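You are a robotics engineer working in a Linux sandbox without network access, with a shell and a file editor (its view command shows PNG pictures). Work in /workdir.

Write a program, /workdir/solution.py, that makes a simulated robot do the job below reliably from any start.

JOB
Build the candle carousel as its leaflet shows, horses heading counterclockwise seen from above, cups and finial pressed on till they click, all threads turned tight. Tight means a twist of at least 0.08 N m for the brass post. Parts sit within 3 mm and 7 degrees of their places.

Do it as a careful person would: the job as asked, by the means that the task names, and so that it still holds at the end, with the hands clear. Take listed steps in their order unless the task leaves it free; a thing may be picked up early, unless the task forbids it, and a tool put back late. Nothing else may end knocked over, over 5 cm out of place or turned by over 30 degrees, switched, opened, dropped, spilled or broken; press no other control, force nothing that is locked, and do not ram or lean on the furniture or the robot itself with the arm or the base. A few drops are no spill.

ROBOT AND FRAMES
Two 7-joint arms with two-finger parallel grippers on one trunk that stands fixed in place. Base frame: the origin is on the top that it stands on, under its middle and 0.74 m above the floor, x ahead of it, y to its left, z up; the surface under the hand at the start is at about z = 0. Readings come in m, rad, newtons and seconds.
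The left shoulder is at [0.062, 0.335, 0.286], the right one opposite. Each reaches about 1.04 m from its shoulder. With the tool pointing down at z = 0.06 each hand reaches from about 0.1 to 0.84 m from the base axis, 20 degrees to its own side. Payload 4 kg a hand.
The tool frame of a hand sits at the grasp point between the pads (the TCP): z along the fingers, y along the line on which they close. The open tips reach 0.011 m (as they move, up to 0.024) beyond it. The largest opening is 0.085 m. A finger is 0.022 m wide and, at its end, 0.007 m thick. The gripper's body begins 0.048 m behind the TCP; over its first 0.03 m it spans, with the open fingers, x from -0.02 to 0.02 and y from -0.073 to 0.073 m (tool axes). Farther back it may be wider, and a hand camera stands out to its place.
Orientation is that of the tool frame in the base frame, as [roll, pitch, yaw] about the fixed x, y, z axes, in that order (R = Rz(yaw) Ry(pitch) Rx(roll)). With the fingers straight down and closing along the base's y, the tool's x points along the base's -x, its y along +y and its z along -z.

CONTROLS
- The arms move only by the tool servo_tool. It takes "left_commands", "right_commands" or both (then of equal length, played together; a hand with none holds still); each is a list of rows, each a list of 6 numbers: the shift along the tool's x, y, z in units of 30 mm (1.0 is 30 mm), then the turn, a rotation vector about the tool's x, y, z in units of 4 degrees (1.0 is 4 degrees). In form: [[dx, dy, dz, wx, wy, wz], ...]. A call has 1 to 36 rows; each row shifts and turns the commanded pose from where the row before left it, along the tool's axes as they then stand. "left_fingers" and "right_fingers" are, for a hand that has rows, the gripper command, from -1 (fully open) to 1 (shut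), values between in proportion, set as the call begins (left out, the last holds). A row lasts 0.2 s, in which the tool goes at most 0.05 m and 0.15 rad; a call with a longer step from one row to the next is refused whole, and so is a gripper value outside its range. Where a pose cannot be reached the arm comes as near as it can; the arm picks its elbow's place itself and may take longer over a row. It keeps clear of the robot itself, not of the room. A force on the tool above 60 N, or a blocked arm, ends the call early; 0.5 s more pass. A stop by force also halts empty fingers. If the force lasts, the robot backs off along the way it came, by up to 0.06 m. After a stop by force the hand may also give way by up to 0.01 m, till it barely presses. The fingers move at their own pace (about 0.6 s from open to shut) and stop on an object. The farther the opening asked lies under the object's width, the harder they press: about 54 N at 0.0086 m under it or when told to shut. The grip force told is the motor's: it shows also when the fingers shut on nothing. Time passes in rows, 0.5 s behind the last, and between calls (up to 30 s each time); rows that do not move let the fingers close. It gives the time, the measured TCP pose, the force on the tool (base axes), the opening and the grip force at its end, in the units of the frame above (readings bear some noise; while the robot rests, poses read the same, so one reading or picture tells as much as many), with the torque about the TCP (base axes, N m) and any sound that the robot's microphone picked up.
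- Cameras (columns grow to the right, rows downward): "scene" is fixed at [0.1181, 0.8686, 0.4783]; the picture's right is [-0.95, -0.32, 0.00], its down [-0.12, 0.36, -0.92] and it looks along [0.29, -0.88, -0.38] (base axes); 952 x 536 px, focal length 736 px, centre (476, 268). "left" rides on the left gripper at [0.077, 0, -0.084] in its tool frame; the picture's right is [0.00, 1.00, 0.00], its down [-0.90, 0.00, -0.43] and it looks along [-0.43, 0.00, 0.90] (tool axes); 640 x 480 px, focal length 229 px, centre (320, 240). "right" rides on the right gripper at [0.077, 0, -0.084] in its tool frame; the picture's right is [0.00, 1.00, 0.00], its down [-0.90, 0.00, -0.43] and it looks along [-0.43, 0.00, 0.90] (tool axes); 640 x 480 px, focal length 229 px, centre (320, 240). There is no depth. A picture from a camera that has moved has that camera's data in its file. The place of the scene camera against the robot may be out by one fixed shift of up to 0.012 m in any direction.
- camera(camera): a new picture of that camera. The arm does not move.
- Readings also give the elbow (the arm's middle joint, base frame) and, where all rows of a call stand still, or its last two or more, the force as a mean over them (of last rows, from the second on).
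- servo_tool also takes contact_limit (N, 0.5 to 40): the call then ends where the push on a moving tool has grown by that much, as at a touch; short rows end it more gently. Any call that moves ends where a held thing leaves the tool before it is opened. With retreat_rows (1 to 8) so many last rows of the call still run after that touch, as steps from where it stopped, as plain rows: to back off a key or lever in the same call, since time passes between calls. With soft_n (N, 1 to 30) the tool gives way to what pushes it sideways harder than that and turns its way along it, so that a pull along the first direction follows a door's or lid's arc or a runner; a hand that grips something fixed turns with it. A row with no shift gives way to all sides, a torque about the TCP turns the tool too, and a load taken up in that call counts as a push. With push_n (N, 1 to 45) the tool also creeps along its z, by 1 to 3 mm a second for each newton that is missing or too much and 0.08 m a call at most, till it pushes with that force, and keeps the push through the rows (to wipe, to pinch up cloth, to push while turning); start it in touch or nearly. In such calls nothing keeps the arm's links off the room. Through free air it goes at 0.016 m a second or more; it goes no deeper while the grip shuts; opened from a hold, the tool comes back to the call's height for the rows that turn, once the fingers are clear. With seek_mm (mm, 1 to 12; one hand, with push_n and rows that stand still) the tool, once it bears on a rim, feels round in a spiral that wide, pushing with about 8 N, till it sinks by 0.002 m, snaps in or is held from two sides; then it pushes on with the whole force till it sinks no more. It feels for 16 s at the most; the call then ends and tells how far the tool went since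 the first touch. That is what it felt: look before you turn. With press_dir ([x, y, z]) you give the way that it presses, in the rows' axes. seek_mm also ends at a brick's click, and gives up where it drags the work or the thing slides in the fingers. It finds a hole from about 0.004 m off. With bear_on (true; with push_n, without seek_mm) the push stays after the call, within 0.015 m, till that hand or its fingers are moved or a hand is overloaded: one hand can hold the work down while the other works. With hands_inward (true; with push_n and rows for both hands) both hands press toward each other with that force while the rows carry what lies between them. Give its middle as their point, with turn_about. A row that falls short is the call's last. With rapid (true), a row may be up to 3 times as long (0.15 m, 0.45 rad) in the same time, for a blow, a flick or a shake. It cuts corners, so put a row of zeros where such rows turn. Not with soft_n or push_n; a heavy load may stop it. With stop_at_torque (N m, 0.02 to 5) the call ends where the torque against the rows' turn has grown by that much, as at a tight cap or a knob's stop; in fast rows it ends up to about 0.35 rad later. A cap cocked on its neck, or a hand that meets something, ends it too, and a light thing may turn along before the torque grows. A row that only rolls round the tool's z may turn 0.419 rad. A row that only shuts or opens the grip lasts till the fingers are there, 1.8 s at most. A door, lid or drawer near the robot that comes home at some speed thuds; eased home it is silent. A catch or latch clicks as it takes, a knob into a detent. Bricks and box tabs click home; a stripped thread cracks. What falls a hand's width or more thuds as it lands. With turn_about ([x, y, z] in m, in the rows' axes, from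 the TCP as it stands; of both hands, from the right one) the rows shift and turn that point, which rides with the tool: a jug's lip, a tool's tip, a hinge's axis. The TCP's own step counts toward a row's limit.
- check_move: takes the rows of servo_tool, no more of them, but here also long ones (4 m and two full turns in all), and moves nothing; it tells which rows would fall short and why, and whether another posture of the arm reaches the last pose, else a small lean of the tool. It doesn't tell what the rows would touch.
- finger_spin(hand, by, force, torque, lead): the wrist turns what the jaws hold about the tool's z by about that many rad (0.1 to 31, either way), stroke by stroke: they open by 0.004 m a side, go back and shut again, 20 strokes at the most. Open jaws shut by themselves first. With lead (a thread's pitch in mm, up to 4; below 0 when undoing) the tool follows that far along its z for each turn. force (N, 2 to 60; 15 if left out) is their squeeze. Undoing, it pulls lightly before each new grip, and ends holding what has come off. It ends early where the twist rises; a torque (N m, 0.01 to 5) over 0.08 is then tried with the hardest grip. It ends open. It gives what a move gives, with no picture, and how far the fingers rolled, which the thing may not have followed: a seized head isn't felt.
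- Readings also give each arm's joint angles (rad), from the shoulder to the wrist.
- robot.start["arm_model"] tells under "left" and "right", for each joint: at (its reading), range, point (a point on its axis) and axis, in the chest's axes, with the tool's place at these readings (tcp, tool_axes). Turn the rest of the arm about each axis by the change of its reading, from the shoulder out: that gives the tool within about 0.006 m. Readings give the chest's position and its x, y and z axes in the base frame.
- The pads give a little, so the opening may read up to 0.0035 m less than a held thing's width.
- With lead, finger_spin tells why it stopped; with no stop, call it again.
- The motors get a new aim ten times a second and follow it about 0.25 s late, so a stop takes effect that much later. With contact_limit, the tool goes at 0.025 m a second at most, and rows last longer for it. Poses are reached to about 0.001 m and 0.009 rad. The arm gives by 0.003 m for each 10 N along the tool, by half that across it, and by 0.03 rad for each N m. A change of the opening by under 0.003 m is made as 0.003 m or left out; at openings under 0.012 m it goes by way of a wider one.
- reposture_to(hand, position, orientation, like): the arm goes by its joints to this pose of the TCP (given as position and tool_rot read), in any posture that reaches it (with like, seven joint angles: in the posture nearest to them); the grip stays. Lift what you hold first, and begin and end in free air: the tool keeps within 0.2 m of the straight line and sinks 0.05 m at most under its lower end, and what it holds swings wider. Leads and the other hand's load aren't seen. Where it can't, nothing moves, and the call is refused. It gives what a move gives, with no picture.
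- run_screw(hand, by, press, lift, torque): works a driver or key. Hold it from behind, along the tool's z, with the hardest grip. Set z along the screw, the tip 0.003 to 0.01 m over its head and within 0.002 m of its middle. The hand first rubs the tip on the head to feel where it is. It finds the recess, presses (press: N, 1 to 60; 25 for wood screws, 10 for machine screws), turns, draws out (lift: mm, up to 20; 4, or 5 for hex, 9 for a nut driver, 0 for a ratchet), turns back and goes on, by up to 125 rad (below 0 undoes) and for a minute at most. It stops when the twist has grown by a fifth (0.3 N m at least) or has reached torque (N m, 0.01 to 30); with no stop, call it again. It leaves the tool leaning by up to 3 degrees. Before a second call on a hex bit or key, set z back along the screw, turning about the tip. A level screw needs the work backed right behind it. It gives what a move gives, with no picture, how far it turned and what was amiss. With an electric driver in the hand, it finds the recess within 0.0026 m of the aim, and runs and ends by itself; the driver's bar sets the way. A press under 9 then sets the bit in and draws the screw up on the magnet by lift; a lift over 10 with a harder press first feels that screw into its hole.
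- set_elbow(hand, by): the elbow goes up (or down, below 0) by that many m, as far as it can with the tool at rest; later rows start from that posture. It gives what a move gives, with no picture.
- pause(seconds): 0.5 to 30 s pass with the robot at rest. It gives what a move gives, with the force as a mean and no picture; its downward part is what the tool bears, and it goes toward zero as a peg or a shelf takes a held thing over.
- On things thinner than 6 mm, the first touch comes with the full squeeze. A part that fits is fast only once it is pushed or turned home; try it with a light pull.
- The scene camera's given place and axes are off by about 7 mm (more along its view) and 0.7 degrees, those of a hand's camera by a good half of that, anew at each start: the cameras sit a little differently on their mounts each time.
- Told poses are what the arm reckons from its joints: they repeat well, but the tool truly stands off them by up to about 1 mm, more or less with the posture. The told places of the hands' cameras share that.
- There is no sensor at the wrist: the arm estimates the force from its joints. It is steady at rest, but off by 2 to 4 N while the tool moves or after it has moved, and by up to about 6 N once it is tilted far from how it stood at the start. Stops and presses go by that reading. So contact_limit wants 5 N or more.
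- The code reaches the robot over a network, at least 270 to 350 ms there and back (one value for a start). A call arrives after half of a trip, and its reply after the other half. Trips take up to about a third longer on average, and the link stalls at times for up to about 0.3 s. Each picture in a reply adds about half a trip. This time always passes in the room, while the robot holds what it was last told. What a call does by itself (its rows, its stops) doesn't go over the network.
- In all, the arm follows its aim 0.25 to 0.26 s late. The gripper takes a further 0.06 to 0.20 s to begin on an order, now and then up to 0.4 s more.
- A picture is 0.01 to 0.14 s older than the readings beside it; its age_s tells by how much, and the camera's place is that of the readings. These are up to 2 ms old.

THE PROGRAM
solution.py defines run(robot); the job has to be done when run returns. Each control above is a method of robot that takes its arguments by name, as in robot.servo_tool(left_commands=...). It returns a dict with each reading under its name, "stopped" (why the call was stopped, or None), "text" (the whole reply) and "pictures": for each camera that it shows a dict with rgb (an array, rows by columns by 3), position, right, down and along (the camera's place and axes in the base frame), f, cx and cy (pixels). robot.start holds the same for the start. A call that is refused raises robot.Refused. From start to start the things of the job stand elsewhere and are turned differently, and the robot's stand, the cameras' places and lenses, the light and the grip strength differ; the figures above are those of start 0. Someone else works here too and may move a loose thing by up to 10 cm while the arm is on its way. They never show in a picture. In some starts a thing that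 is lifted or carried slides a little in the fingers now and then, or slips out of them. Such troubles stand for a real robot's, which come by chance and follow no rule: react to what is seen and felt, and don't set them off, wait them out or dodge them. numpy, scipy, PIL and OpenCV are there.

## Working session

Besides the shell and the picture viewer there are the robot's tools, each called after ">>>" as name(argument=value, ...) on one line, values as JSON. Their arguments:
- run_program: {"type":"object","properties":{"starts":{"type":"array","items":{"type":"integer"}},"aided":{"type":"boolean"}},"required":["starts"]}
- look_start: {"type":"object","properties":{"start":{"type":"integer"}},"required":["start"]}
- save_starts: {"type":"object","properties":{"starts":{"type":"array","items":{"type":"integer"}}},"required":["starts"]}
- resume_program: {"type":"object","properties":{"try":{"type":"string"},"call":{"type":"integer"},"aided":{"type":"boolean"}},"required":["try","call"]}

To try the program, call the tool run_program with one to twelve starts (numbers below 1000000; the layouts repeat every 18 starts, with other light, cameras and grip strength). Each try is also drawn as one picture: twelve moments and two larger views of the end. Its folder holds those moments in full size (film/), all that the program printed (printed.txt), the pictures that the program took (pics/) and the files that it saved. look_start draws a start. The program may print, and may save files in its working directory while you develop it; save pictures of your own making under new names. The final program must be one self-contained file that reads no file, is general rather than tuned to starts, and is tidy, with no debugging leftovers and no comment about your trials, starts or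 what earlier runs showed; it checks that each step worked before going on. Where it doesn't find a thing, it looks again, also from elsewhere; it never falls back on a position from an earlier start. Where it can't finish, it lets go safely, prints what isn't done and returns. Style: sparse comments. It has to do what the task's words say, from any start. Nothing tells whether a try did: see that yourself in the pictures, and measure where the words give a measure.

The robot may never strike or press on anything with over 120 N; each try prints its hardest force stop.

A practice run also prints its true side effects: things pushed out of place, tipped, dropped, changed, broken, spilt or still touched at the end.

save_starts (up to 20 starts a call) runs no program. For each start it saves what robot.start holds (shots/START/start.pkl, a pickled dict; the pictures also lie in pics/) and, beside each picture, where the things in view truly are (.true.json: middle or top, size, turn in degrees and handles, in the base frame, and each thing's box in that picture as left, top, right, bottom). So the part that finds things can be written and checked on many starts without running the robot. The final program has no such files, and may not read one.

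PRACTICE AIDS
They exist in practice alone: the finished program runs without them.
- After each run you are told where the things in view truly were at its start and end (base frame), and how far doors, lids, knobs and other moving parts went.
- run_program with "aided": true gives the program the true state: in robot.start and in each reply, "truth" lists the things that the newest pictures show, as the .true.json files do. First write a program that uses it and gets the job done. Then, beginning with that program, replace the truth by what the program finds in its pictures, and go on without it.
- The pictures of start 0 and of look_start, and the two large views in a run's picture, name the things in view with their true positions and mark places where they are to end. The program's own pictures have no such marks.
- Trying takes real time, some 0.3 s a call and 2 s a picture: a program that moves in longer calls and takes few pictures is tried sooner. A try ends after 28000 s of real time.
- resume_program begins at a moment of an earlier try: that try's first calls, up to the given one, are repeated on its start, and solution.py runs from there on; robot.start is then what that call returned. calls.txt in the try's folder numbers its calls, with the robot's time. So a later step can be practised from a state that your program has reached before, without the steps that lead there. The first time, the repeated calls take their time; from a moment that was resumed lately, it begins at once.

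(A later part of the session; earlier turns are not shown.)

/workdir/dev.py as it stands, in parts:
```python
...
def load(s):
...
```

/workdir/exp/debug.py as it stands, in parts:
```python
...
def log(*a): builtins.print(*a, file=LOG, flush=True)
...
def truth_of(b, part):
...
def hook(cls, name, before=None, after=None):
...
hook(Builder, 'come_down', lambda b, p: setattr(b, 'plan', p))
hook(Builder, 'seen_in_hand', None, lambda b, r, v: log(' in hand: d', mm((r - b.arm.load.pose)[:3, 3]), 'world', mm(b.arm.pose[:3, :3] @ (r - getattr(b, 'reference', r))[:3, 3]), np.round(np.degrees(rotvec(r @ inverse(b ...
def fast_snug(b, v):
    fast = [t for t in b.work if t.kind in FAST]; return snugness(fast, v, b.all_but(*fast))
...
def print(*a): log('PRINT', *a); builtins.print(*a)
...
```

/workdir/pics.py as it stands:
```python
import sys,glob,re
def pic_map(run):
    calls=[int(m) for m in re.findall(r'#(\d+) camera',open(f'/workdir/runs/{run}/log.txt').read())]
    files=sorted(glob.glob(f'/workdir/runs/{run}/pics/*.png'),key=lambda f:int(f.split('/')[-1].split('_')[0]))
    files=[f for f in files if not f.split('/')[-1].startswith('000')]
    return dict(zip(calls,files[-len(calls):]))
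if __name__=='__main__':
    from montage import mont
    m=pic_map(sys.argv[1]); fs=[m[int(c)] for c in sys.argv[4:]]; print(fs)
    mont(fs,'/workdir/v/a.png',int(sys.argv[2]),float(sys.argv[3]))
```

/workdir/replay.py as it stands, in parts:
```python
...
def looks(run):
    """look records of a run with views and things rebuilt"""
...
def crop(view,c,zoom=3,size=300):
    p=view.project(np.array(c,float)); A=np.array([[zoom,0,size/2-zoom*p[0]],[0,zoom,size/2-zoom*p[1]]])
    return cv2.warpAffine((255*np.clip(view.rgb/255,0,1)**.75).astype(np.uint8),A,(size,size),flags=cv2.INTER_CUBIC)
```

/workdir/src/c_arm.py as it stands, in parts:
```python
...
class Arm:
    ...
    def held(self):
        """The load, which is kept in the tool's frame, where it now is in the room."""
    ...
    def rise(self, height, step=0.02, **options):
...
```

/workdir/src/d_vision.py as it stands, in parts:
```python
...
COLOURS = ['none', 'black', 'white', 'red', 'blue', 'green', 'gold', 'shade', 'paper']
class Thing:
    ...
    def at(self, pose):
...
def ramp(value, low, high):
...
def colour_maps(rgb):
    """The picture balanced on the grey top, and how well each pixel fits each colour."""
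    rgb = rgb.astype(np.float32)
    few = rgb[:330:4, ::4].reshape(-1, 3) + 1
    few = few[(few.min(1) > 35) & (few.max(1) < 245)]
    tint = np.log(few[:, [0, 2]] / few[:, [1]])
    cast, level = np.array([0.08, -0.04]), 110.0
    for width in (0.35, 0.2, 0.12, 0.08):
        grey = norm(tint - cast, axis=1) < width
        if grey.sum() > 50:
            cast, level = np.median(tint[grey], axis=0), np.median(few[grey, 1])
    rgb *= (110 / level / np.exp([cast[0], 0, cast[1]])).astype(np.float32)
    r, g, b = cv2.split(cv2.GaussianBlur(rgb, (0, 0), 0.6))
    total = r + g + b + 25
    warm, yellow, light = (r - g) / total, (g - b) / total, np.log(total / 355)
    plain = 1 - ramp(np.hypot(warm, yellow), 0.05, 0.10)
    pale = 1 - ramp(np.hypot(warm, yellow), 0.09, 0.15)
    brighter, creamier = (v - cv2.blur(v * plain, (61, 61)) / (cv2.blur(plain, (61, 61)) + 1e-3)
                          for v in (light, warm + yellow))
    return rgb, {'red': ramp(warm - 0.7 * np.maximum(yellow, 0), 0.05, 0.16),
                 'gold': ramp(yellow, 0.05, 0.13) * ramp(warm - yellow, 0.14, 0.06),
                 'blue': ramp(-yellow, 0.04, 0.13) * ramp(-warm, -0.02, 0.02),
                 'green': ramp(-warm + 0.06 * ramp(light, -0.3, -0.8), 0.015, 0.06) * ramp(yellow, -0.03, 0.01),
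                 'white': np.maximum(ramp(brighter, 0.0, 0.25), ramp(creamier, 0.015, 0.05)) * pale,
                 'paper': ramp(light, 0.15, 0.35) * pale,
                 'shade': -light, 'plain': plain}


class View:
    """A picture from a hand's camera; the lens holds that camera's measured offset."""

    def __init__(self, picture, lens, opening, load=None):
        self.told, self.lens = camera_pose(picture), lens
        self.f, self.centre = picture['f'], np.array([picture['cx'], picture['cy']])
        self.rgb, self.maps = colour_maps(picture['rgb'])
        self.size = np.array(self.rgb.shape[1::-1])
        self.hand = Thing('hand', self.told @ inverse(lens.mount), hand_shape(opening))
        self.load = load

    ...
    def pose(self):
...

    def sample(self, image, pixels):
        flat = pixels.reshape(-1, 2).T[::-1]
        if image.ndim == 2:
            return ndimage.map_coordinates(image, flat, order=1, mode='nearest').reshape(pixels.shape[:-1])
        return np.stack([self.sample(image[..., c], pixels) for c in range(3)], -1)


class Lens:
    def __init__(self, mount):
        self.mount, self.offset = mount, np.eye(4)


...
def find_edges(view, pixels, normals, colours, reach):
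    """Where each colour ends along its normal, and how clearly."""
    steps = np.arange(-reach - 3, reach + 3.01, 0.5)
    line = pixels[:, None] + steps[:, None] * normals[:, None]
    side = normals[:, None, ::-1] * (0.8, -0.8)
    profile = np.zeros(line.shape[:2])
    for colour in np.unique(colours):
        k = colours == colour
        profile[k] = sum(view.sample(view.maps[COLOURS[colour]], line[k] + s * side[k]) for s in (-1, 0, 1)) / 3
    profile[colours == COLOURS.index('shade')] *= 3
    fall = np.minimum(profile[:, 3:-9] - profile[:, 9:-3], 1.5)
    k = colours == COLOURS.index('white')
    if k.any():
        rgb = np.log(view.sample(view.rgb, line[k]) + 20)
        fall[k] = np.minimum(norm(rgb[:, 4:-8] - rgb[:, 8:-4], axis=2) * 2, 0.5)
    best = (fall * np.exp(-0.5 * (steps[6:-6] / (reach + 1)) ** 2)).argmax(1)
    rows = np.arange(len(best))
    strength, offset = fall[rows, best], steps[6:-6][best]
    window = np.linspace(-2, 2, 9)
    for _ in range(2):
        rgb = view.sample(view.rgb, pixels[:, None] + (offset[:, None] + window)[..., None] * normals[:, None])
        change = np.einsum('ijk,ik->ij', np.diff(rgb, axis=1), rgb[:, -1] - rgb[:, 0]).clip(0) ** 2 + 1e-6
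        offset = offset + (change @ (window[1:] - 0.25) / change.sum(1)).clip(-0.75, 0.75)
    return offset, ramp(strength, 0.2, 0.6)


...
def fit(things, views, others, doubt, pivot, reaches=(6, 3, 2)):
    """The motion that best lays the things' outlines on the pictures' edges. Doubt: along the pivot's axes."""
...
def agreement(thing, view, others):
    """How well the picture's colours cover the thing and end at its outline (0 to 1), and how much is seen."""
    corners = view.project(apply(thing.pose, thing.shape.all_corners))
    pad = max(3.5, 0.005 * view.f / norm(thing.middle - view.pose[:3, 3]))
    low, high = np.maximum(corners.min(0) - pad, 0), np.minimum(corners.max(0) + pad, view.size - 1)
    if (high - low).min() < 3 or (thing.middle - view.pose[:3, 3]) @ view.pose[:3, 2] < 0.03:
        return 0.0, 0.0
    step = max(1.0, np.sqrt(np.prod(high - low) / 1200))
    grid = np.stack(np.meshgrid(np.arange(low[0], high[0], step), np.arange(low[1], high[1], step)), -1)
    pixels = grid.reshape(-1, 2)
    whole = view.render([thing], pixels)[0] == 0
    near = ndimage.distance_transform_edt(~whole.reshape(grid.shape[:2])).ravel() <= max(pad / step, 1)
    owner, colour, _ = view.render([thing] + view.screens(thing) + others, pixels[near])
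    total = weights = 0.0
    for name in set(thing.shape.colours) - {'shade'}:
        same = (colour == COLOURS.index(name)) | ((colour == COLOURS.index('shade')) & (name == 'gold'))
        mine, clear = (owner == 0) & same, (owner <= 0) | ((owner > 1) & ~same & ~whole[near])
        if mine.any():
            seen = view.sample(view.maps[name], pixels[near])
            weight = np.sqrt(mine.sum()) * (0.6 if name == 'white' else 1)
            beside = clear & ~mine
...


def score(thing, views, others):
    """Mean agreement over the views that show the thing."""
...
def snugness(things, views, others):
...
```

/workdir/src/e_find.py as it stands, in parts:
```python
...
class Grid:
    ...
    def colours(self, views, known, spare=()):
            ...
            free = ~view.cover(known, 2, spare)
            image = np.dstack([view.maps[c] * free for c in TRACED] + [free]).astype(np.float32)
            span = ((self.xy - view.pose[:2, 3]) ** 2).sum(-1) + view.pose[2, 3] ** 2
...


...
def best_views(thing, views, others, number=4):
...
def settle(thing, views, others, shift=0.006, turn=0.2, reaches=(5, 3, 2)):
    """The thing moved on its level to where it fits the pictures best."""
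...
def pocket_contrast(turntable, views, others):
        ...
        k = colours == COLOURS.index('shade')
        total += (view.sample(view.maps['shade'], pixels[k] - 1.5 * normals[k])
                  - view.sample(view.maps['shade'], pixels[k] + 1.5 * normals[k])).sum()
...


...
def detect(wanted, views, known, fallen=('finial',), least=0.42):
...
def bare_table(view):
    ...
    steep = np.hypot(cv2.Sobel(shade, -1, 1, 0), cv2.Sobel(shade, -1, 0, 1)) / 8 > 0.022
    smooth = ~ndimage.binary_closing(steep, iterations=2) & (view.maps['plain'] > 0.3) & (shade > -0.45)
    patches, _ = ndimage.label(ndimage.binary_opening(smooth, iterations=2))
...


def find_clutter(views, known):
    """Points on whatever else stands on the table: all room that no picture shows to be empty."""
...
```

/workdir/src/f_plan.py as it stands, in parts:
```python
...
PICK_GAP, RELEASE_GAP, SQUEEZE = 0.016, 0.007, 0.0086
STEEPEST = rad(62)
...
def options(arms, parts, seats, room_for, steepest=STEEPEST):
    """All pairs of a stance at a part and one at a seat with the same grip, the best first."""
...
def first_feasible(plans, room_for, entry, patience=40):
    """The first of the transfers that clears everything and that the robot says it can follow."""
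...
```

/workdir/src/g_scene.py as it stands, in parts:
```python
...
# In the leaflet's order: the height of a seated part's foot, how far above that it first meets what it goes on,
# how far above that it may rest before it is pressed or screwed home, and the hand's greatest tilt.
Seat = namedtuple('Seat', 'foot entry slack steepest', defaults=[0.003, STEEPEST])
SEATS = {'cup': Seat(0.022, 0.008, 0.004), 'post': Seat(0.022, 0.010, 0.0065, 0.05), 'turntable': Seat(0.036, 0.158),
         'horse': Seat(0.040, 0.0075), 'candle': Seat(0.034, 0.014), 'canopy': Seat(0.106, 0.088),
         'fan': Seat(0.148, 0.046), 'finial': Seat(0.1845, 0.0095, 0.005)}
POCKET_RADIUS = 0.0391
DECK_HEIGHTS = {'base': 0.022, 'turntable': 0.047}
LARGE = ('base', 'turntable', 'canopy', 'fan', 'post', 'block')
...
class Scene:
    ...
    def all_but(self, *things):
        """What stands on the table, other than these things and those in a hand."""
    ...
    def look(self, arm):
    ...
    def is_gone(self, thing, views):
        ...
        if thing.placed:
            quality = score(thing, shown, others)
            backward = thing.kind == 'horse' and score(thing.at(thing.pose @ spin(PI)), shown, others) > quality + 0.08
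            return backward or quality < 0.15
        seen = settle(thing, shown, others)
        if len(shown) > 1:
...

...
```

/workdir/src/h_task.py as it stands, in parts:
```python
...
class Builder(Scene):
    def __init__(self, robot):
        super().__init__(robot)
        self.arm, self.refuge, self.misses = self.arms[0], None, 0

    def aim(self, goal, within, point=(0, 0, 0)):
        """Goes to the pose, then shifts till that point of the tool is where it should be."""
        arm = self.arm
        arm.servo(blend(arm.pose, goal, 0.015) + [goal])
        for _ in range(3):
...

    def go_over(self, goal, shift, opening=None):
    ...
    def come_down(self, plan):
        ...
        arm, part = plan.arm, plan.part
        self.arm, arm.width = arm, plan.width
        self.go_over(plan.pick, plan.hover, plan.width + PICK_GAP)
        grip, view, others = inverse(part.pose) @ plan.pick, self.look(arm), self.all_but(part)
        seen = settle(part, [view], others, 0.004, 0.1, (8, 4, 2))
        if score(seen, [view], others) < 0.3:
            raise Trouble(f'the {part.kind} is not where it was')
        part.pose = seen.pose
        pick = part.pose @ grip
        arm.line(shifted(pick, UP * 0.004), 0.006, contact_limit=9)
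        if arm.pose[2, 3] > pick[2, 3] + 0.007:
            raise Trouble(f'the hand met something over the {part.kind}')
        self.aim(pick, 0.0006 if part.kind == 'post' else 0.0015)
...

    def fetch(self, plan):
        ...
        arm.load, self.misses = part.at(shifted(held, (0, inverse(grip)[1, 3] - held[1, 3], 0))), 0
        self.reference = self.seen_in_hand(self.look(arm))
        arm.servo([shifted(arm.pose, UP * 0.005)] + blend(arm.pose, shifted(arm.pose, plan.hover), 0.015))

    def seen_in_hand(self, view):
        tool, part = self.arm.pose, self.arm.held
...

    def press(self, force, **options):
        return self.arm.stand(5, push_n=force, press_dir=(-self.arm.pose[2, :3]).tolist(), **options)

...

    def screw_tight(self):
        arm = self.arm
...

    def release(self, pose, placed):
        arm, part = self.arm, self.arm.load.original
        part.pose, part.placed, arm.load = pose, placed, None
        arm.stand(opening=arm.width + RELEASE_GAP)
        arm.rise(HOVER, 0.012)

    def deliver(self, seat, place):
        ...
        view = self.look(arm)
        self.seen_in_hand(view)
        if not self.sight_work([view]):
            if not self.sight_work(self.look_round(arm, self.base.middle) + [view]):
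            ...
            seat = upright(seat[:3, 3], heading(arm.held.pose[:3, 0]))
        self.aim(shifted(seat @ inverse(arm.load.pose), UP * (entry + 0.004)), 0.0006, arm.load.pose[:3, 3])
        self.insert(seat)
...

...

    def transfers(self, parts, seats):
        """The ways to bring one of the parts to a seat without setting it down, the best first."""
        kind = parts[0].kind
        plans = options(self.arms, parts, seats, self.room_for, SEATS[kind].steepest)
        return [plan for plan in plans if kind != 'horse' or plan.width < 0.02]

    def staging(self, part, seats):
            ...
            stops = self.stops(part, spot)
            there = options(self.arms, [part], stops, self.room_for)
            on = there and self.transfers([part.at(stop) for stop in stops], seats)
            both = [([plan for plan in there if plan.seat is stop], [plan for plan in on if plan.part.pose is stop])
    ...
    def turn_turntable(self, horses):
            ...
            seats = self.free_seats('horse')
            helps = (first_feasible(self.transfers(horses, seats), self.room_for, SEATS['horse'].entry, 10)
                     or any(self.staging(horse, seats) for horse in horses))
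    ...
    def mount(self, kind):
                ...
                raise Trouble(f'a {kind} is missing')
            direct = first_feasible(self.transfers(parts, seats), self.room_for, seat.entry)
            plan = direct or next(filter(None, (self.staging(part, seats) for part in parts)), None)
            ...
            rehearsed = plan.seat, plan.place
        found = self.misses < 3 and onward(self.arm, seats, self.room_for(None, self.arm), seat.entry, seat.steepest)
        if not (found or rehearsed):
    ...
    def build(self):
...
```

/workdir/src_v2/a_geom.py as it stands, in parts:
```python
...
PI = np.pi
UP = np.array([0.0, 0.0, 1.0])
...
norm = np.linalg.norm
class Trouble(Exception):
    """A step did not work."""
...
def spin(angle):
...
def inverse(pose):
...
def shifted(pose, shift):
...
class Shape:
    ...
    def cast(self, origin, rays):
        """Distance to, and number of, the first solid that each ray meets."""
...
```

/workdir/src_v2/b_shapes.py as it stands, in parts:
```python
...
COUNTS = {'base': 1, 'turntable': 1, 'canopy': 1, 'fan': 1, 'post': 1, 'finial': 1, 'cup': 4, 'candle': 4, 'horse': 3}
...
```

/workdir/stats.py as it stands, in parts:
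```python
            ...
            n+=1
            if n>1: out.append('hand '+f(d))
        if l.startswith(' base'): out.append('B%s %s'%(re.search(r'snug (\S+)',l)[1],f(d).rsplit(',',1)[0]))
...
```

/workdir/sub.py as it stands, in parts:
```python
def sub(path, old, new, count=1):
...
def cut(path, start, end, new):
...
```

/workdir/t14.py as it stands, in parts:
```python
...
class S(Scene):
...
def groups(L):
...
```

```bash
cd /workdir && export OMP_NUM_THREADS=1 OPENBLAS_NUM_THREADS=1 && python - <<'EOF'
from sub import *
V='src/d_vision.py'
sub(V, '''    """The picture balanced on the grey top, and how well each pixel fits each colour."""
    rgb = rgb.astype(np.float32)
    few = rgb[:330:4, ::4].reshape(-1, 3) + 1
''', '''    """The gain that balances the picture on the grey top, and how well each pixel fits each colour."""
    few = rgb[:330:4, ::4].reshape(-1, 3) + 1.0
''')
sub(V, '''    rgb *= (110 / level / np.exp([cast[0], 0, cast[1]])).astype(np.float32)
    r, g, b = cv2.split(cv2.GaussianBlur(rgb, (0, 0), 0.6))
''', '''    gain = (110 / level / np.exp([cast[0], 0, cast[1]])).astype(np.float32)
    r, g, b = cv2.split(cv2.GaussianBlur((rgb * gain).astype(np.float32), (0, 0), 0.6))
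''')
cut(V, "    return rgb, {'red'", "class View", '''    return gain, {'red': ramp(warm - 0.7 * np.maximum(yellow, 0), 0.05, 0.16),
                  'gold': ramp(yellow, 0.05, 0.13) * ramp(warm - yellow, 0.14, 0.06),
                  'blue': ramp(-yellow, 0.04, 0.13) * ramp(-warm, -0.02, 0.02),
                  'green': ramp(-warm + 0.06 * ramp(light, -0.3, -0.8), 0.015, 0.06) * ramp(yellow, -0.03, 0.01),
                  'white': np.maximum(ramp(brighter, 0.0, 0.25), ramp(creamier, 0.015, 0.05)) * pale,
                  'paper': ramp(light, 0.15, 0.35) * pale,
                  'shade': -light, 'plain': plain}


def sample(image, pixels):
    if image.ndim == 3:
        return np.stack([sample(image[..., c], pixels) for c in range(3)], -1)
    flat = pixels.reshape(-1, 2).T[::-1]
    return ndimage.map_coordinates(image, flat, np.float32, order=1, mode='nearest').reshape(pixels.shape[:-1])


''')
sub(V, '''        self.rgb, self.maps = colour_maps(picture['rgb'])
''', '''        self.rgb = np.asarray(picture['rgb'])
        self.gain, maps = colour_maps(self.rgb)
        self.packed = {name: np.clip(image * 64 + 64.5, 0, 255).astype(np.uint8) for name, image in maps.items()}
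''')
cut(V, "    def sample(self, image", "class Lens", '''    def map(self, name):
        return self.packed[name] / np.float32(64) - 1

    def sample(self, name, pixels):
        return sample(self.rgb, pixels) * self.gain if name == 'rgb' else sample(self.packed[name], pixels) / 64 - 1


''')
sub(V, "view.sample(view.maps[COLOURS[colour]], ", "view.sample(COLOURS[colour], ")
sub(V, "view.sample(view.rgb, ", "view.sample('rgb', ", 0)
sub(V, "view.sample(view.maps[name], ", "view.sample(name, ")
F='src/e_find.py'
sub(F, "view.maps[c] * free", "view.map(c) * free")
sub(F, "view.sample(view.maps['shade'], ", "view.sample('shade', ", 0)
sub(F, "view.maps['shade']", "view.map('shade')")
sub(F, "view.maps['plain']", "view.map('plain')")
sub('dev.py', "view.rgb/255", "view.rgb*view.gain/255"); sub('replay.py', "view.rgb/255", "view.rgb*view.gain/255")

H='src/h_task.py'
sub(H, "        self.arm, self.refuge, self.misses = self.arms[0], None, 0\n", "        self.arm, self.refuge, self.misses, self.spurned = self.arms[0], None, 0, []\n")
sub(H, '''        self.arm, arm.width = arm, plan.width
        self.go_over(plan.pick, plan.hover, plan.width + PICK_GAP)
        grip, view, others = inverse(part.pose) @ plan.pick, self.look(arm), self.all_but(part)
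        seen = settle(part, [view], others, 0.004, 0.1, (8, 4, 2))
        if score(seen, [view], others) < 0.3:
            raise Trouble(f'the {part.kind} is not where it was')
        part.pose = seen.pose
        pick = part.pose @ grip
''', '''        self.arm, arm.width = arm, plan.width
        self.spurned.append(plan)
        self.go_over(plan.pick, plan.hover, plan.width + PICK_GAP)
        grip, view, others = inverse(part.pose) @ plan.pick, self.look(arm), self.all_but(part)
        if agreement(part, view, others)[1] > 0.4:
            seen = settle(part, [view], others, 0.004, 0.1, (8, 4, 2))
            if score(seen, [view], others) < 0.25:
                raise Trouble(f'the {part.kind} is not where it was')
            part.pose = seen.pose
        pick = part.pose @ grip
''')
sub(H, "        self.reference = self.seen_in_hand(self.look(arm))\n", "")
cut(H, "    def seen_in_hand", "    def press", '''    def check_hold(self, view):
        """Allows for the load having slid down in the fingers."""
        arm, others = self.arm, self.all_but()
        lowered = [arm.held.at(shifted(arm.held.pose, -UP * drop)) for drop in np.arange(-0.004, 0.017, 0.002)]
        part = max(lowered, key=lambda thing: snugness([thing], [view], others))
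        part.pose = fit([part], [view], others, [0.0003, 0.0003, 0.002, 0, 0, 0], np.eye(4), (3, 2)) @ part.pose
        if arm.held.bottom - part.bottom > 0.0042:
            arm.load.pose = inverse(arm.pose) @ part.pose

''')
cut(H, "        arm = self.arm\n        arm.sounds", "    def screw_tight", '''        arm, entry, slack = self.arm, SEATS[self.arm.load.kind].entry, SEATS[self.arm.load.kind].slack
        arm.sounds = ''
        for seeks_left in reversed(range(4 if entry > 0.03 else 3)):
            height = arm.held.pose[2, 3] - seat[2, 3]
            arm.rise(-height - 0.006, 0.004 if height > 0.03 else 0.002, contact_limit=6)
            if arm.held.pose[2, 3] - seat[2, 3] < slack or 'snap' in arm.sounds:
                return
            if seeks_left:
                self.press(8, seek_mm=3)
        raise Trouble(f'the {arm.load.kind} does not go in')

    def click_home(self):
        arm = self.arm
        for force in (25, 35, 45):
            if 'snap' not in arm.sounds:
                self.press(force)
        if 'snap' not in arm.sounds:
            arm.rise(-0.004, 0.0005, contact_limit=8)
        if 'snap' not in arm.sounds:
            raise Trouble(f'the {arm.load.kind} did not click')

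''')
sub(H, "        self.seen_in_hand(view)\n", "        self.check_hold(view)\n")
sub(H, "        self.seen_in_hand(self.look(arm))\n", "")
sub(H, "UP * (entry + 0.004)), 0.0006", "UP * (entry + 0.007)), 0.0006")
sub(H, "        part.pose, part.placed, arm.load = pose, placed, None\n", "        part.pose, part.placed, arm.load, self.spurned = pose, placed, None, []\n")
sub(H, '''    def transfers(self, parts, seats):
        """The ways to bring one of the parts to a seat without setting it down, the best first."""
        kind = parts[0].kind
        plans = options(self.arms, parts, seats, self.room_for, SEATS[kind].steepest)
        return [plan for plan in plans if kind != 'horse' or plan.width < 0.02]
''', '''    def transfers(self, parts, goals, steepest=STEEPEST):
        """The ways to bring one of the parts to a goal, the best first, and those like one that has failed later."""
        def charge(plan):
            return plan.charge + sum(3 for failed in self.spurned if failed.arm is plan.arm
                                     and norm((failed.pick - plan.pick) * (1, 1, 1, 30)) < 1)

        return sorted(options(self.arms, parts, goals, self.room_for, steepest), key=charge)

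    def to_seats(self, parts, seats):
        kind = parts[0].kind
        return [plan for plan in self.transfers(parts, seats, SEATS[kind].steepest) if kind != 'horse' or plan.width < 0.02]
''')
sub(H, "there = options(self.arms, [part], stops, self.room_for)", "there = self.transfers([part], stops)")
sub(H, "on = there and self.transfers(", "on = there and self.to_seats(")
sub(H, "first_feasible(self.transfers(horses, seats)", "first_feasible(self.to_seats(horses, seats)")
sub(H, "first_feasible(self.transfers(parts, seats)", "first_feasible(self.to_seats(parts, seats)")
sub(H, "found = self.misses < 3 and", "found = self.misses < 2 and")
G='src/g_scene.py'
sub(G, '''Seat = namedtuple('Seat', 'foot entry slack steepest', defaults=[0.003, STEEPEST])
SEATS = {'cup': Seat(0.022, 0.008, 0.004), 'post': Seat(0.022, 0.010, 0.0065, 0.05), 'turntable': Seat(0.036, 0.158),
         'horse': Seat(0.040, 0.0075), 'candle': Seat(0.034, 0.014), 'canopy': Seat(0.106, 0.088),
         'fan': Seat(0.148, 0.046), 'finial': Seat(0.1845, 0.0095, 0.005)}
''', '''Seat = namedtuple('Seat', 'foot entry slack steepest', defaults=[STEEPEST])
SEATS = {'cup': Seat(0.022, 0.008, 0.004), 'post': Seat(0.022, 0.010, 0.0065, 0.05),
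         'turntable': Seat(0.036, 0.158, 0.012), 'horse': Seat(0.040, 0.0075, 0.003),
         'candle': Seat(0.034, 0.014, 0.007), 'canopy': Seat(0.106, 0.088, 0.012),
         'fan': Seat(0.148, 0.046, 0.012), 'finial': Seat(0.1845, 0.0095, 0.005)}
''')
sub(G, "# how far above that it may rest before it is pressed or screwed home, and the hand's greatest tilt.", "# how far above that it counts as having found its way in, and the hand's greatest tilt.")
sub(G, '''            quality = score(thing, shown, others)
            backward = thing.kind == 'horse' and score(thing.at(thing.pose @ spin(PI)), shown, others) > quality + 0.08
            return backward or quality < 0.15
''', '''            wrong = [shifted(thing.pose, UP * SEATS[thing.kind].entry), thing.pose @ spin(PI)]
            quality, *rivals = (score(thing.at(pose), shown, others) for pose in [thing.pose] + wrong)
            return quality < max(0.15, max(rivals) - 0.08)
''')
D='exp/debug.py'
cut(D, "hook(Builder, 'seen_in_hand'", "def fast_snug", "hook(Builder, 'check_hold', lambda b, v: setattr(b, 'z0', b.arm.held.bottom), lambda b, r, v: (log(' in hand', truth_of(b, b.arm.held)), b.z0 != b.arm.held.bottom and log('NOTE slid %.1f' % (1000 * (b.z0 - b.arm.held.bottom)))))\n")
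sub('stats.py', "if n>1: out.append", "if n>0: out.append")
EOF
cat > t17.py <<'EOF'
# offline: placed horses/candles vs rivals in look_round views
from replay import *
from t14 import S,groups
for run in sys.argv[1:]:
    L=looks(run)
    for g in groups(L):
        if not 2<len(g)<9 or not any(p and k=='horse' for k,_,p in L[g[0]]['things']): continue
        V=[build(L[n]) for n in g]; views=[v for v,_ in V]; sc=S(L[g[0]],V[0][1],views[0].load); out=[]
        for thing in sc.work:
            if thing.kind not in('horse','candle'): continue
            others=sc.all_but(thing); shown=[v for v in best_views(thing,views,others) if agreement(thing,v,others)[1]>.6]
            if shown: out.append(thing.kind[0]+str(len(shown))+' '+'/'.join('%.2f'%score(thing.at(p),shown,others) for p in [thing.pose,shifted(thing.pose,UP*SEATS[thing.kind].entry),thing.pose@spin(PI)][:2+(thing.kind=='horse')]))
        print(run[-2:],len(sc.work),' | '.join(out),flush=True)
EOF
python t17.py 021_start37 021_start41 021_start44 021_start46 021_start47; grep -h "candle" -A0 runs/021_start41/log.txt | head -0; awk '/^==/{k=$2} /insert at/{s=1} /contact_limit=6/&&s{print k,$0; s=0}' runs/021_start41/log.txt | grep -E "cand|cup|fini" | cut -c1-100;  awk '/^==/{k=$2} /inserted/{print k,$0}' runs/021_start4[147]/log.txt | awk '{gsub(/[\[\]]/," "); printf "%s %s, ", substr($1,1,4), $6}'
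```

```text
37 10 h3 0.56/0.43/0.34 | h3 0.52/0.40/0.37 | h3 0.47/0.40/0.33
37 17 c2 0.62/0.62 | c2 0.67/0.61 | c2 0.73/0.65 | c2 0.67/0.60
41 10 h4 0.55/0.44/0.31 | h3 0.59/0.43/0.19 | h3 0.57/0.41/0.19
41 17 c2 0.71/0.57 | c2 0.65/0.55 | c2 0.63/0.51 | c2 0.71/0.61
44 10 h3 0.52/0.40/0.16 | h3 0.51/0.42/0.30 | h4 0.53/0.42/0.17
44 17 c2 0.72/0.62 | c2 0.64/0.62 | c2 0.69/0.57 | c2 0.66/0.55
46 10 h3 0.57/0.41/0.24 | h3 0.56/0.41/0.21 | h4 0.58/0.43/0.22
46 17 c2 0.71/0.52 | c2 0.68/0.51 | c2 0.73/0.54 | c2 0.69/0.53
47 10 h4 0.60/0.45/0.35 | h3 0.59/0.40/0.16 | h3 0.59/0.47/0.18
47 17 c2 0.74/0.58 | c2 0.74/0.57 | c2 0.75/0.57 | c2 0.70/0.54
cup   #89 servo left=9 contact_limit=6 t247 [ 395.7 -200.7   57.9] F [-2. -0.  2.] w20.8 stopped in 
cup   #112 servo left=9 contact_limit=6 t303 [391.2 -80.   59. ] F [-2.  0.  2.] w20.8 stopped in ro
cup   #133 servo left=9 contact_limit=6 t356 [273.4 -80.   58.4] F [-2. -1.  1.] w20.5 stopped in ro
cup   #154 servo left=8 contact_limit=6 t419 [ 271.9 -199.1   58. ] F [-2. -0.  1.] w20.8 stopped in
candle   #322 servo left=12 contact_limit=6 t1023 [272.6 -81.   97.2] F [-1. -0.  1.] w14.0 stopped 
candle   #342 servo right=11 contact_limit=6 t1077 [ 391.9 -198.6   98.5] F [-2. -2.  2.] w14.0 stop
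candle   #363 servo right=12 contact_limit=6 t1132 [393.2 -79.5  96.1] F [-1. -2. -0.] w13.5 stopped
candle   #384 servo left=11 contact_limit=6 t1195 [ 269.  -201.1   85.2] F [-2. -1.  2.] w14.0 stopp
finial   #443 servo right=9 contact_limit=6 t1347 [ 338.2 -154.7  232.8] F [-2. -2.  2.] w24.0 stopp
cup 23.5, cup 23.5, cup 23.4, cup 23.3, post 25.8, turn 36.5, hors 40.1, hors 40., hors 40.2, cand 34.1, cand 34.1, cand 33.4, cand 34., cano 106.4, fan 148.1, fini 187.3, cup 23.4, cup 23.5, cup 23.5, cup 23.3, post 25.7, turn 36.2, hors 40.2, hors 40.2, hors 40.1, cand 34., cand 34.2, cand 34.1, cand 34.2, cano 106.1, fan 148.2, fini 186.7, cup 23.4, cup 23.4, cup 23.4, cup 23.6, post 25.8, turn 36.1, hors 39.9, hors 40.2, hors 40.3, cand 34.4, cand 34.1, cand 34.3, cand 33.9, cano 106.2, fan 148.4, fini 185.3, 
```

```bash
cd /workdir && export OMP_NUM_THREADS=1 OPENBLAS_NUM_THREADS=1 && python - <<'EOF'
from sub import *
sub('src/g_scene.py', "max(rivals) - 0.08", "max(rivals) - 0.05")
EOF
cat > exp/weak.py <<'EOF'


_press, _n = Builder.press, [0]
def press(b, force, **o):
    _n[0] += force > 10
    return _press(b, min(force, 20) if _n[0] <= 3 else force, **o)
Builder.press = press
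EOF
echo "DROPCONF = (set(COUNTS), 0.4, 5)" > exp/conf.py; ./build.sh exp/debug.py exp/conf.py exp/drops.py exp/weak.py; cat t5.py | head -30
```

```text
from dev import *
ims=[]
for s in map(int,sys.argv[1:]):
    L,lens=calibrated(s); V=[e['view'] for e in L if e['tag']=='survey']
    t0=time.time(); found=find_leaflets(V)
    for wanted in ({k:1 for k in('base','turntable','canopy','fan','block')},{k:COUNTS[k] for k in('post','finial','cup','candle','horse')}):
        found+=detect(wanted,V,FIXED+found,least=0.35)
    P=find_clutter(V,FIXED+found)
    print('t %.1f'%(time.time()-t0),len(P),end=' '); report(s,[t for t in found if t.kind not in('leaflet','block')])
    pickle.dump([(t.kind,t.pose,t.shape.high[1]) for t in found],open(f'/tmp/found{s}.pkl','wb')); np.save(f'/tmp/clutter{s}.npy',P)
    im=np.zeros((300,640,3),np.uint8); uv=lambda p:np.round(np.c_[(1.0-p[:,1])*330,(0.82-p[:,0])*330]).astype(int)
    for (u,v),z in sorted(zip(uv(P).tolist(),P[:,2]),key=lambda a:a[1]): cv2.circle(im,(u,v),2,(int(60+z*1200),int(60+z*600),60),-1)
    for t in FIXED[1:]+found:
        for c in t.shape.corners: cv2.polylines(im,[cv2.convexHull(uv(apply(t.pose,c)))],True,(0,255,255))
    cv2.putText(im,str(s),(300,20),0,0.6,(255,255,255)); cv2.imwrite(f'/tmp/map{s}.png',im[:,:,::-1])
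```

```bash
cd /workdir && export OMP_NUM_THREADS=1 OPENBLAS_NUM_THREADS=1 && cat > t18.py <<'EOF'
from replay import *
import resource,cProfile,pstats
run=sys.argv[1]; L=looks(run); first=int(sorted(glob.glob(f'runs/{run}/state*.pkl'),key=lambda f:int(f.split('state')[-1][:-4]))[0].split('state')[-1][:-4])
views=[build(e)[0] for n,e in L.items() if n<first]; fixed=list(L.values())[0]['fixed']; t0=time.time(); things=[]
for kinds in (LARGE,COUNTS): things+=detect(Counter({k:COUNTS.get(k,1) for k in kinds})-Counter(t.kind for t in things),views,fixed+things)
C=find_clutter(views,fixed+things)
old=list(L.values())[0]['S']['things']
print(len(views),len(things),'t%.0f'%(time.time()-t0),'MB',resource.getrusage(0).ru_maxrss//1024,len(C),len(list(L.values())[0]['S']['clutter']),[round(1000*min(norm(t.pose[:3,3]-p[:3,3]) for k,p,_ in old if k==t.kind),1) for t in things])
EOF
python t18.py 021_start44
```

```text
32 18 t26 MB 318 13638 13642 [np.float64(0.0), np.float64(1.7), np.float64(0.0), np.float64(0.0), np.float64(0.0), np.float64(0.0), np.float64(0.0), np.float64(134.1), np.float64(107.6), np.float64(0.0), np.float64(0.0), np.float64(0.0), np.float64(0.0), np.float64(0.0), np.float64(0.0), np.float64(0.0), np.float64(0.0), np.float64(0.0)]
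```

>>> run_program(starts=[58,60,61,66,67,68,69], aided=true)

```text
start 58: the program ran to its end; ended at 1860 s after 655 calls; force stops 0; side effects: none; picture: runs/022_start58/film.png
truly, at the start (base frame, m): carousel base middle [0.333, 0.37, 0.016], turned -90.0 degrees; carousel turntable middle [0.151, 0.568, 0.067], turned -57.0 degrees; carousel horse middle [0.344, 0.795, 0.029], turned 157.0 degrees; carousel horse middle [0.645, 0.704, 0.029], turned -170.0 degrees; carousel horse middle [0.279, 0.709, 0.029], turned 25.0 degrees; striped canopy middle [0.483, 0.55, 0.021], turned -90.0 degrees; wooden fan middle [0.433, 0.145, 0.013], turned -80.0 degrees; short red candle middle [0.117, 0.407, 0.027], turned 5.0 degrees; short red candle middle [0.152, 0.314, 0.027], turned 46.0 degrees; short red candle middle [0.222, 0.223, 0.027], turned 81.0 degrees; short red candle middle [0.246, 0.036, 0.027], turned -174.0 degrees; brass post middle [0.504, 0.67, 0.086], turned 5.0 degrees; yellow finial middle [0.426, 0.65, 0.012], turned 33.0 degrees; candle cup middle [0.135, 0.181, 0.013], turned 21.0 degrees; candle cup middle [0.217, 0.094, 0.013], turned 129.0 degrees; candle cup middle [0.158, 0.26, 0.013], turned 173.0 degrees
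truly, at the end (base frame, m): carousel base middle [0.339, 0.373, 0.016], turned -100.0 degrees; carousel turntable middle [0.339, 0.372, 0.103], turned 96.0 degrees; carousel horse middle [0.378, 0.376, 0.069], turned 95.0 degrees; carousel horse middle [0.323, 0.337, 0.069], turned -25.0 degrees; carousel horse middle [0.317, 0.404, 0.069], turned -144.0 degrees; striped canopy middle [0.339, 0.372, 0.127], turned 109.0 degrees; wooden fan middle [0.34, 0.372, 0.161], turned 157.0 degrees; short red candle middle [0.408, 0.421, 0.061], turned 25.0 degrees; short red candle middle [0.386, 0.303, 0.061], turned -25.0 degrees; short red candle middle [0.27, 0.324, 0.061], turned 146.0 degrees; short red candle middle [0.291, 0.442, 0.061], turned -20.0 degrees; brass post middle [0.339, 0.373, 0.108], turned -36.0 degrees; yellow finial middle [0.339, 0.373, 0.205], turned -85.0 degrees; candle cup middle [0.387, 0.303, 0.035], turned -58.0 degrees; candle cup middle [0.408, 0.42, 0.035], turned 115.0 degrees; candle cup middle [0.291, 0.442, 0.035], turned 91.0 degrees
Trouble: dropped
Trouble: the cup did not click
Trouble: the cup is not in the fingers
Trouble: dropped
Trouble: dropped
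Trouble: dropped
Trouble: dropped
The carousel is built.

start 60: the program ran to its end; ended at 951 s after 334 calls; force stops 0; side effects: none; picture: runs/022_start60/film.png
truly, at the start (base frame, m): carousel base middle [0.333, 0.17, 0.016], turned -90.0 degrees; carousel turntable middle [0.237, 0.51, 0.067], turned -166.0 degrees; carousel horse middle [0.296, 0.322, 0.029], turned 135.0 degrees; carousel horse middle [0.101, 0.245, 0.029], turned -170.0 degrees; carousel horse middle [0.34, 0.454, 0.029], turned -68.0 degrees; striped canopy middle [0.455, 0.355, 0.021], turned -94.0 degrees; wooden fan middle [0.433, -0.055, 0.013], turned -80.0 degrees; short red candle middle [0.199, 0.087, 0.027], turned -144.0 degrees; short red candle middle [0.223, -0.077, 0.027], turned -24.0 degrees; short red candle middle [0.346, -0.189, 0.027], turned -87.0 degrees; brass post middle [0.458, 0.497, 0.086], turned 28.0 degrees; yellow finial middle [0.501, 0.164, 0.012], turned 139.0 degrees; candle cup middle [0.217, 0.317, 0.013], turned -172.0 degrees; candle cup middle [0.123, -0.003, 0.013], turned 125.0 degrees; candle cup middle [0.189, -0.249, 0.013], turned -27.0 degrees; candle cup middle [0.194, -0.158, 0.013], turned -143.0 degrees
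truly, at the end (base frame, m): carousel base middle [0.333, 0.17, 0.016], turned -90.0 degrees; carousel turntable middle [0.237, 0.51, 0.067], turned -166.0 degrees; carousel horse middle [0.296, 0.322, 0.029], turned 135.0 degrees; carousel horse middle [0.101, 0.245, 0.029], turned -170.0 degrees; carousel horse middle [0.34, 0.454, 0.029], turned -68.0 degrees; striped canopy middle [0.455, 0.355, 0.021], turned -94.0 degrees; wooden fan middle [0.433, -0.055, 0.013], turned -80.0 degrees; short red candle middle [0.199, 0.087, 0.027], turned -144.0 degrees; short red candle middle [0.223, -0.077, 0.027], turned -24.0 degrees; short red candle middle [0.023, -0.163, 0.027], turned -126.0 degrees; short red candle middle [0.346, -0.189, 0.027], turned -87.0 degrees; brass post middle [0.458, 0.497, 0.086], turned 28.0 degrees; yellow finial middle [0.501, 0.164, 0.012], turned 139.0 degrees; candle cup middle [0.183, 0.319, 0.013], turned -63.0 degrees; candle cup middle [0.274, 0.23, 0.035], turned -99.0 degrees; candle cup middle [0.393, 0.111, 0.035], turned -55.0 degrees
Trouble: the cup is not where it was
Trouble: the cup did not click
Trouble: dropped
Trouble: there is no way to get a cup to its place
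Trouble: there is no way to get a cup to its place
Trouble: there is no way to get a cup to its place
Trouble: there is no way to get a cup to its place
Trouble: there is no way to get a cup to its place
Trouble: there is no way to get a cup to its place
Trouble: there is no way to get a cup to its place
Trouble: there is no way to get a cup to its place
Not done: cup, post, turntable, horse, candle, canopy, fan, finial

start 61: the program ran to its end; ended at 2765 s after 903 calls; force stops 0; side effects: none; picture: runs/022_start61/film.png
truly, at the start (base frame, m): carousel base middle [0.333, 0.07, 0.016], turned -90.0 degrees; carousel turntable middle [0.286, 0.382, 0.067], turned 123.0 degrees; carousel horse middle [0.195, 0.507, 0.029], turned 119.0 degrees; carousel horse middle [0.251, 0.226, 0.029], turned -66.0 degrees; carousel horse middle [0.404, 0.452, 0.029], turned -72.0 degrees; striped canopy middle [0.457, 0.27, 0.021], turned -107.0 degrees; wooden fan middle [0.433, -0.155, 0.013], turned -80.0 degrees; short red candle middle [0.157, -0.338, 0.027], turned 77.0 degrees; short red candle middle [0.143, -0.005, 0.027], turned -12.0 degrees; short red candle middle [0.243, -0.209, 0.027], turned -62.0 degrees; short red candle middle [0.202, -0.005, 0.027], turned 102.0 degrees; brass post middle [0.464, 0.394, 0.086], turned -3.0 degrees; yellow finial middle [0.488, -0.003, 0.012], turned 106.0 degrees; candle cup middle [0.137, 0.104, 0.013], turned -10.0 degrees; candle cup middle [0.183, -0.133, 0.013], turned 137.0 degrees; candle cup middle [0.122, -0.081, 0.013], turned -180.0 degrees
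truly, at the end (base frame, m): carousel base middle [0.333, 0.068, 0.016], turned -91.0 degrees; carousel turntable middle [0.333, 0.068, 0.103], turned 40.0 degrees; carousel horse middle [0.358, 0.038, 0.069], turned 41.0 degrees; striped canopy middle [0.334, 0.068, 0.127], turned -91.0 degrees; wooden fan middle [0.333, 0.068, 0.161], turned 0.0 degrees; short red candle middle [0.274, 0.128, 0.061], turned -89.0 degrees; short red candle middle [0.393, 0.127, 0.061], turned 137.0 degrees; short red candle middle [0.392, 0.008, 0.061], turned -166.0 degrees; short red candle middle [0.273, 0.01, 0.061], turned -49.0 degrees; brass post middle [0.333, 0.068, 0.108], turned -179.0 degrees; yellow finial middle [0.459, 0.093, 0.012], turned -111.0 degrees; candle cup middle [0.393, 0.127, 0.035], turned -165.0 degrees; candle cup middle [0.273, 0.01, 0.035], turned 26.0 degrees; candle cup middle [0.392, 0.009, 0.035], turned -146.0 degrees; fountain base middle [0.333, -0.63, 0.054], turned -90.0 degrees; steel tower middle [0.443, -0.445, 0.066], turned -90.0 degrees
Trouble: dropped
Trouble: the cup did not click
Trouble: the cup is not where it was
Trouble: dropped
Trouble: dropped
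Trouble: dropped
Trouble: the hand met something over the candle
Trouble: dropped
Trouble: there is no way to get a finial to its place
Trouble: there is no way to get a finial to its place
Trouble: there is no way to get a finial to its place
Trouble: there is no way to get a finial to its place
Trouble: there is no way to get a finial to its place
Trouble: there is no way to get a finial to its place
Trouble: there is no way to get a finial to its place
Not done: finial

start 66: the program ran to its end; ended at 436 s after 164 calls; force stops 0; side effects: none; picture: runs/022_start66/film.png
truly, at the start (base frame, m): carousel base middle [0.333, 0.27, 0.016], turned -90.0 degrees; carousel turntable middle [0.337, 0.482, 0.067], turned 179.0 degrees; carousel horse middle [0.287, 0.583, 0.029], turned -54.0 degrees; carousel horse middle [0.391, 0.612, 0.029], turned -103.0 degrees; carousel horse middle [0.503, 0.28, 0.029], turned -90.0 degrees; striped canopy middle [0.483, 0.45, 0.021], turned -90.0 degrees; wooden fan middle [0.433, 0.045, 0.013], turned -80.0 degrees; short red candle middle [0.5, 0.213, 0.027], turned -76.0 degrees; short red candle middle [0.106, 0.139, 0.027], turned 5.0 degrees; short red candle middle [0.225, 0.108, 0.027], turned -20.0 degrees; short red candle middle [0.093, 0.247, 0.027], turned 50.0 degrees; brass post middle [0.53, 0.564, 0.086], turned -12.0 degrees; yellow finial middle [0.464, 0.587, 0.012], turned 5.0 degrees; candle cup middle [0.187, 0.352, 0.013], turned -50.0 degrees; candle cup middle [0.06, 0.16, 0.013], turned -102.0 degrees; candle cup middle [0.186, 0.23, 0.013], turned 7.0 degrees
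truly, at the end (base frame, m): carousel base middle [0.333, 0.27, 0.016], turned -90.0 degrees; carousel turntable middle [0.337, 0.482, 0.067], turned 179.0 degrees; carousel horse middle [0.287, 0.583, 0.029], turned -54.0 degrees; carousel horse middle [0.391, 0.612, 0.029], turned -103.0 degrees; carousel horse middle [0.503, 0.28, 0.029], turned -90.0 degrees; striped canopy middle [0.483, 0.45, 0.021], turned -90.0 degrees; wooden fan middle [0.433, 0.045, 0.013], turned -80.0 degrees; short red candle middle [0.5, 0.213, 0.027], turned -76.0 degrees; short red candle middle [0.106, 0.139, 0.027], turned 5.0 degrees; short red candle middle [0.225, 0.108, 0.027], turned -20.0 degrees; short red candle middle [0.093, 0.247, 0.027], turned 50.0 degrees; brass post middle [0.53, 0.564, 0.086], turned -12.0 degrees; yellow finial middle [0.464, 0.587, 0.012], turned 5.0 degrees; candle cup middle [0.187, 0.352, 0.013], turned -50.0 degrees; candle cup middle [0.359, 0.204, 0.035], turned -45.0 degrees; candle cup middle [0.154, 0.293, 0.013], turned -2.0 degrees
Trouble: the cup is not in the fingers
Trouble: dropped
CRASH ~~~~~^^^^^^^^^
  File "solution.py", line 1279, in seats
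    turntable = self.of_kind('turntable', True)[0].pose
                ~~~~~~~~~~~~~~~~~~~~~~~~~~~~~~~^^^
IndexError: list index out of range

start 67: the program ran to its end; ended at 667 s after 260 calls; force stops 0; side effects: none; picture: runs/022_start67/film.png
truly, at the start (base frame, m): carousel base middle [0.333, 0.07, 0.016], turned -90.0 degrees; carousel turntable middle [0.279, 0.308, 0.067], turned -31.0 degrees; carousel horse middle [0.139, 0.159, 0.029], turned 71.0 degrees; carousel horse middle [0.384, 0.391, 0.029], turned 78.0 degrees; carousel horse middle [0.386, 0.502, 0.029], turned -64.0 degrees; striped canopy middle [0.483, 0.25, 0.021], turned -90.0 degrees; wooden fan middle [0.433, -0.155, 0.013], turned -80.0 degrees; short red candle middle [0.508, -0.022, 0.027], turned 100.0 degrees; short red candle middle [0.158, 0.077, 0.027], turned -155.0 degrees; short red candle middle [0.171, -0.285, 0.027], turned 12.0 degrees; short red candle middle [0.286, -0.289, 0.027], turned -84.0 degrees; brass post middle [0.463, 0.435, 0.086], turned 18.0 degrees; yellow finial middle [0.474, 0.369, 0.012], turned 63.0 degrees; candle cup middle [0.034, -0.115, 0.013], turned -168.0 degrees; candle cup middle [0.116, 0.017, 0.013], turned -173.0 degrees; candle cup middle [0.159, -0.117, 0.013], turned 177.0 degrees
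truly, at the end (base frame, m): carousel base middle [0.333, 0.07, 0.016], turned -90.0 degrees; carousel turntable middle [0.279, 0.308, 0.067], turned -31.0 degrees; carousel horse middle [0.139, 0.159, 0.029], turned 71.0 degrees; carousel horse middle [0.384, 0.391, 0.029], turned 78.0 degrees; carousel horse middle [0.386, 0.502, 0.029], turned -64.0 degrees; striped canopy middle [0.483, 0.25, 0.021], turned -90.0 degrees; wooden fan middle [0.433, -0.155, 0.013], turned -80.0 degrees; short red candle middle [0.508, -0.022, 0.027], turned 100.0 degrees; short red candle middle [0.158, 0.077, 0.027], turned -155.0 degrees; short red candle middle [0.171, -0.285, 0.027], turned 12.0 degrees; short red candle middle [0.286, -0.289, 0.027], turned -84.0 degrees; brass post middle [0.463, 0.435, 0.086], turned 18.0 degrees; yellow finial middle [0.474, 0.369, 0.012], turned 63.0 degrees; candle cup middle [0.355, -0.022, 0.035], turned 89.0 degrees; candle cup middle [0.274, 0.01, 0.035], turned 130.0 degrees; candle cup middle [0.392, 0.129, 0.035], turned -153.0 degrees
Trouble: dropped
Trouble: the cup did not click
CRASH ~~~~~^^^^^^^^^
  File "solution.py", line 1279, in seats
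    turntable = self.of_kind('turntable', True)[0].pose
                ~~~~~~~~~~~~~~~~~~~~~~~~~~~~~~~^^^
IndexError: list index out of range

start 68: the program ran to its end; ended at 2336 s after 803 calls; force stops 0; side effects: none; picture: runs/022_start68/film.png
truly, at the start (base frame, m): carousel base middle [0.333, -0.03, 0.016], turned -90.0 degrees; carousel turntable middle [0.2, 0.25, 0.067], turned 72.0 degrees; carousel horse middle [0.281, 0.118, 0.029], turned -172.0 degrees; carousel horse middle [0.166, 0.087, 0.029], turned 156.0 degrees; carousel horse middle [0.434, 0.338, 0.029], turned -39.0 degrees; striped canopy middle [0.41, 0.183, 0.021], turned -76.0 degrees; wooden fan middle [0.433, -0.255, 0.013], turned -80.0 degrees; short red candle middle [0.495, 0.083, 0.027], turned -7.0 degrees; short red candle middle [0.189, -0.099, 0.027], turned 29.0 degrees; short red candle middle [0.144, -0.078, 0.027], turned -97.0 degrees; brass post middle [0.517, 0.257, 0.086], turned 1.0 degrees; yellow finial middle [0.536, 0.313, 0.012], turned 34.0 degrees; candle cup middle [0.145, -0.399, 0.013], turned -157.0 degrees; candle cup middle [0.094, -0.199, 0.013], turned 162.0 degrees; candle cup middle [0.181, -0.013, 0.013], turned 83.0 degrees; candle cup middle [0.087, -0.018, 0.013], turned 42.0 degrees
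truly, at the end (base frame, m): carousel base middle [0.332, -0.031, 0.016], turned -92.0 degrees; carousel turntable middle [0.332, -0.031, 0.103], turned -105.0 degrees; carousel horse middle [0.376, -0.02, 0.069], turned 137.0 degrees; carousel horse middle [0.295, -0.021, 0.069], turned -105.0 degrees; carousel horse middle [0.342, -0.068, 0.069], turned 15.0 degrees; striped canopy middle [0.41, 0.183, 0.021], turned -76.0 degrees; wooden fan middle [0.433, -0.255, 0.013], turned -80.0 degrees; short red candle middle [0.495, 0.083, 0.027], turned -7.0 degrees; short red candle middle [0.189, -0.099, 0.027], turned 29.0 degrees; short red candle middle [0.144, -0.078, 0.027], turned -97.0 degrees; short red candle middle [0.178, -0.181, 0.027], turned 28.0 degrees; brass post middle [0.332, -0.031, 0.108], turned -136.0 degrees; yellow finial middle [0.536, 0.313, 0.012], turned 34.0 degrees; candle cup middle [0.393, 0.026, 0.035], turned 76.0 degrees; candle cup middle [0.274, 0.03, 0.035], turned 69.0 degrees; candle cup middle [0.271, -0.089, 0.035], turned 140.0 degrees
Trouble: the cup did not click
Trouble: dropped
Trouble: dropped
Trouble: dropped
Trouble: a horse is missing
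Trouble: a horse is missing
Trouble: a horse is missing
Trouble: a horse is missing
Trouble: a horse is missing
Trouble: a horse is missing
Trouble: a horse is missing
Trouble: a horse is missing
Not done: horse, candle, canopy, fan, finial

start 69: the program ran to its end; ended at 2462 s after 775 calls; force stops 0; side effects: none; picture: runs/022_start69/film.png
truly, at the start (base frame, m): carousel base middle [0.364, -0.016, 0.016], turned -92.0 degrees; carousel turntable middle [0.176, 0.175, 0.067], turned -89.0 degrees; carousel horse middle [0.593, 0.322, 0.029], turned -141.0 degrees; carousel horse middle [0.244, 0.411, 0.029], turned -3.0 degrees; striped canopy middle [0.371, 0.227, 0.021], turned 30.0 degrees; wooden fan middle [0.433, -0.255, 0.013], turned -80.0 degrees; short red candle middle [0.26, 0.152, 0.027], turned 29.0 degrees; short red candle middle [0.182, 0.053, 0.027], turned 149.0 degrees; short red candle middle [0.227, -0.063, 0.027], turned -136.0 degrees; short red candle middle [0.278, -0.388, 0.027], turned 170.0 degrees; brass post middle [0.524, 0.282, 0.086], turned 39.0 degrees; yellow finial middle [0.491, 0.208, 0.012], turned 147.0 degrees; candle cup middle [0.201, -0.174, 0.013], turned 161.0 degrees; candle cup middle [0.182, -0.083, 0.013], turned -168.0 degrees; candle cup middle [0.22, -0.326, 0.013], turned -105.0 degrees; carousel leaflet middle [0.642, 0.0, 0.133], turned -90.0 degrees
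truly, at the end (base frame, m): carousel base middle [0.368, -0.015, 0.016], turned -93.0 degrees; carousel turntable middle [0.368, -0.015, 0.103], turned 86.0 degrees; carousel horse middle [0.407, -0.018, 0.069], turned 87.0 degrees; carousel horse middle [0.346, -0.048, 0.069], turned -33.0 degrees; carousel horse middle [0.351, 0.02, 0.069], turned -153.0 degrees; striped canopy middle [0.368, -0.015, 0.127], turned 162.0 degrees; wooden fan middle [0.368, -0.015, 0.161], turned -48.0 degrees; short red candle middle [0.424, -0.078, 0.061], turned -40.0 degrees; short red candle middle [0.43, 0.041, 0.061], turned 72.0 degrees; short red candle middle [0.312, 0.048, 0.061], turned 142.0 degrees; short red candle middle [0.305, -0.071, 0.061], turned -147.0 degrees; brass post middle [0.368, -0.015, 0.108], turned -106.0 degrees; yellow finial middle [0.368, -0.015, 0.205], turned -92.0 degrees; candle cup middle [0.305, -0.071, 0.035], turned -68.0 degrees; candle cup middle [0.43, 0.042, 0.035], turned 100.0 degrees; candle cup middle [0.311, 0.048, 0.035], turned 160.0 degrees
Trouble: dropped
Trouble: dropped
Trouble: dropped
Trouble: dropped
The carousel is built.
```

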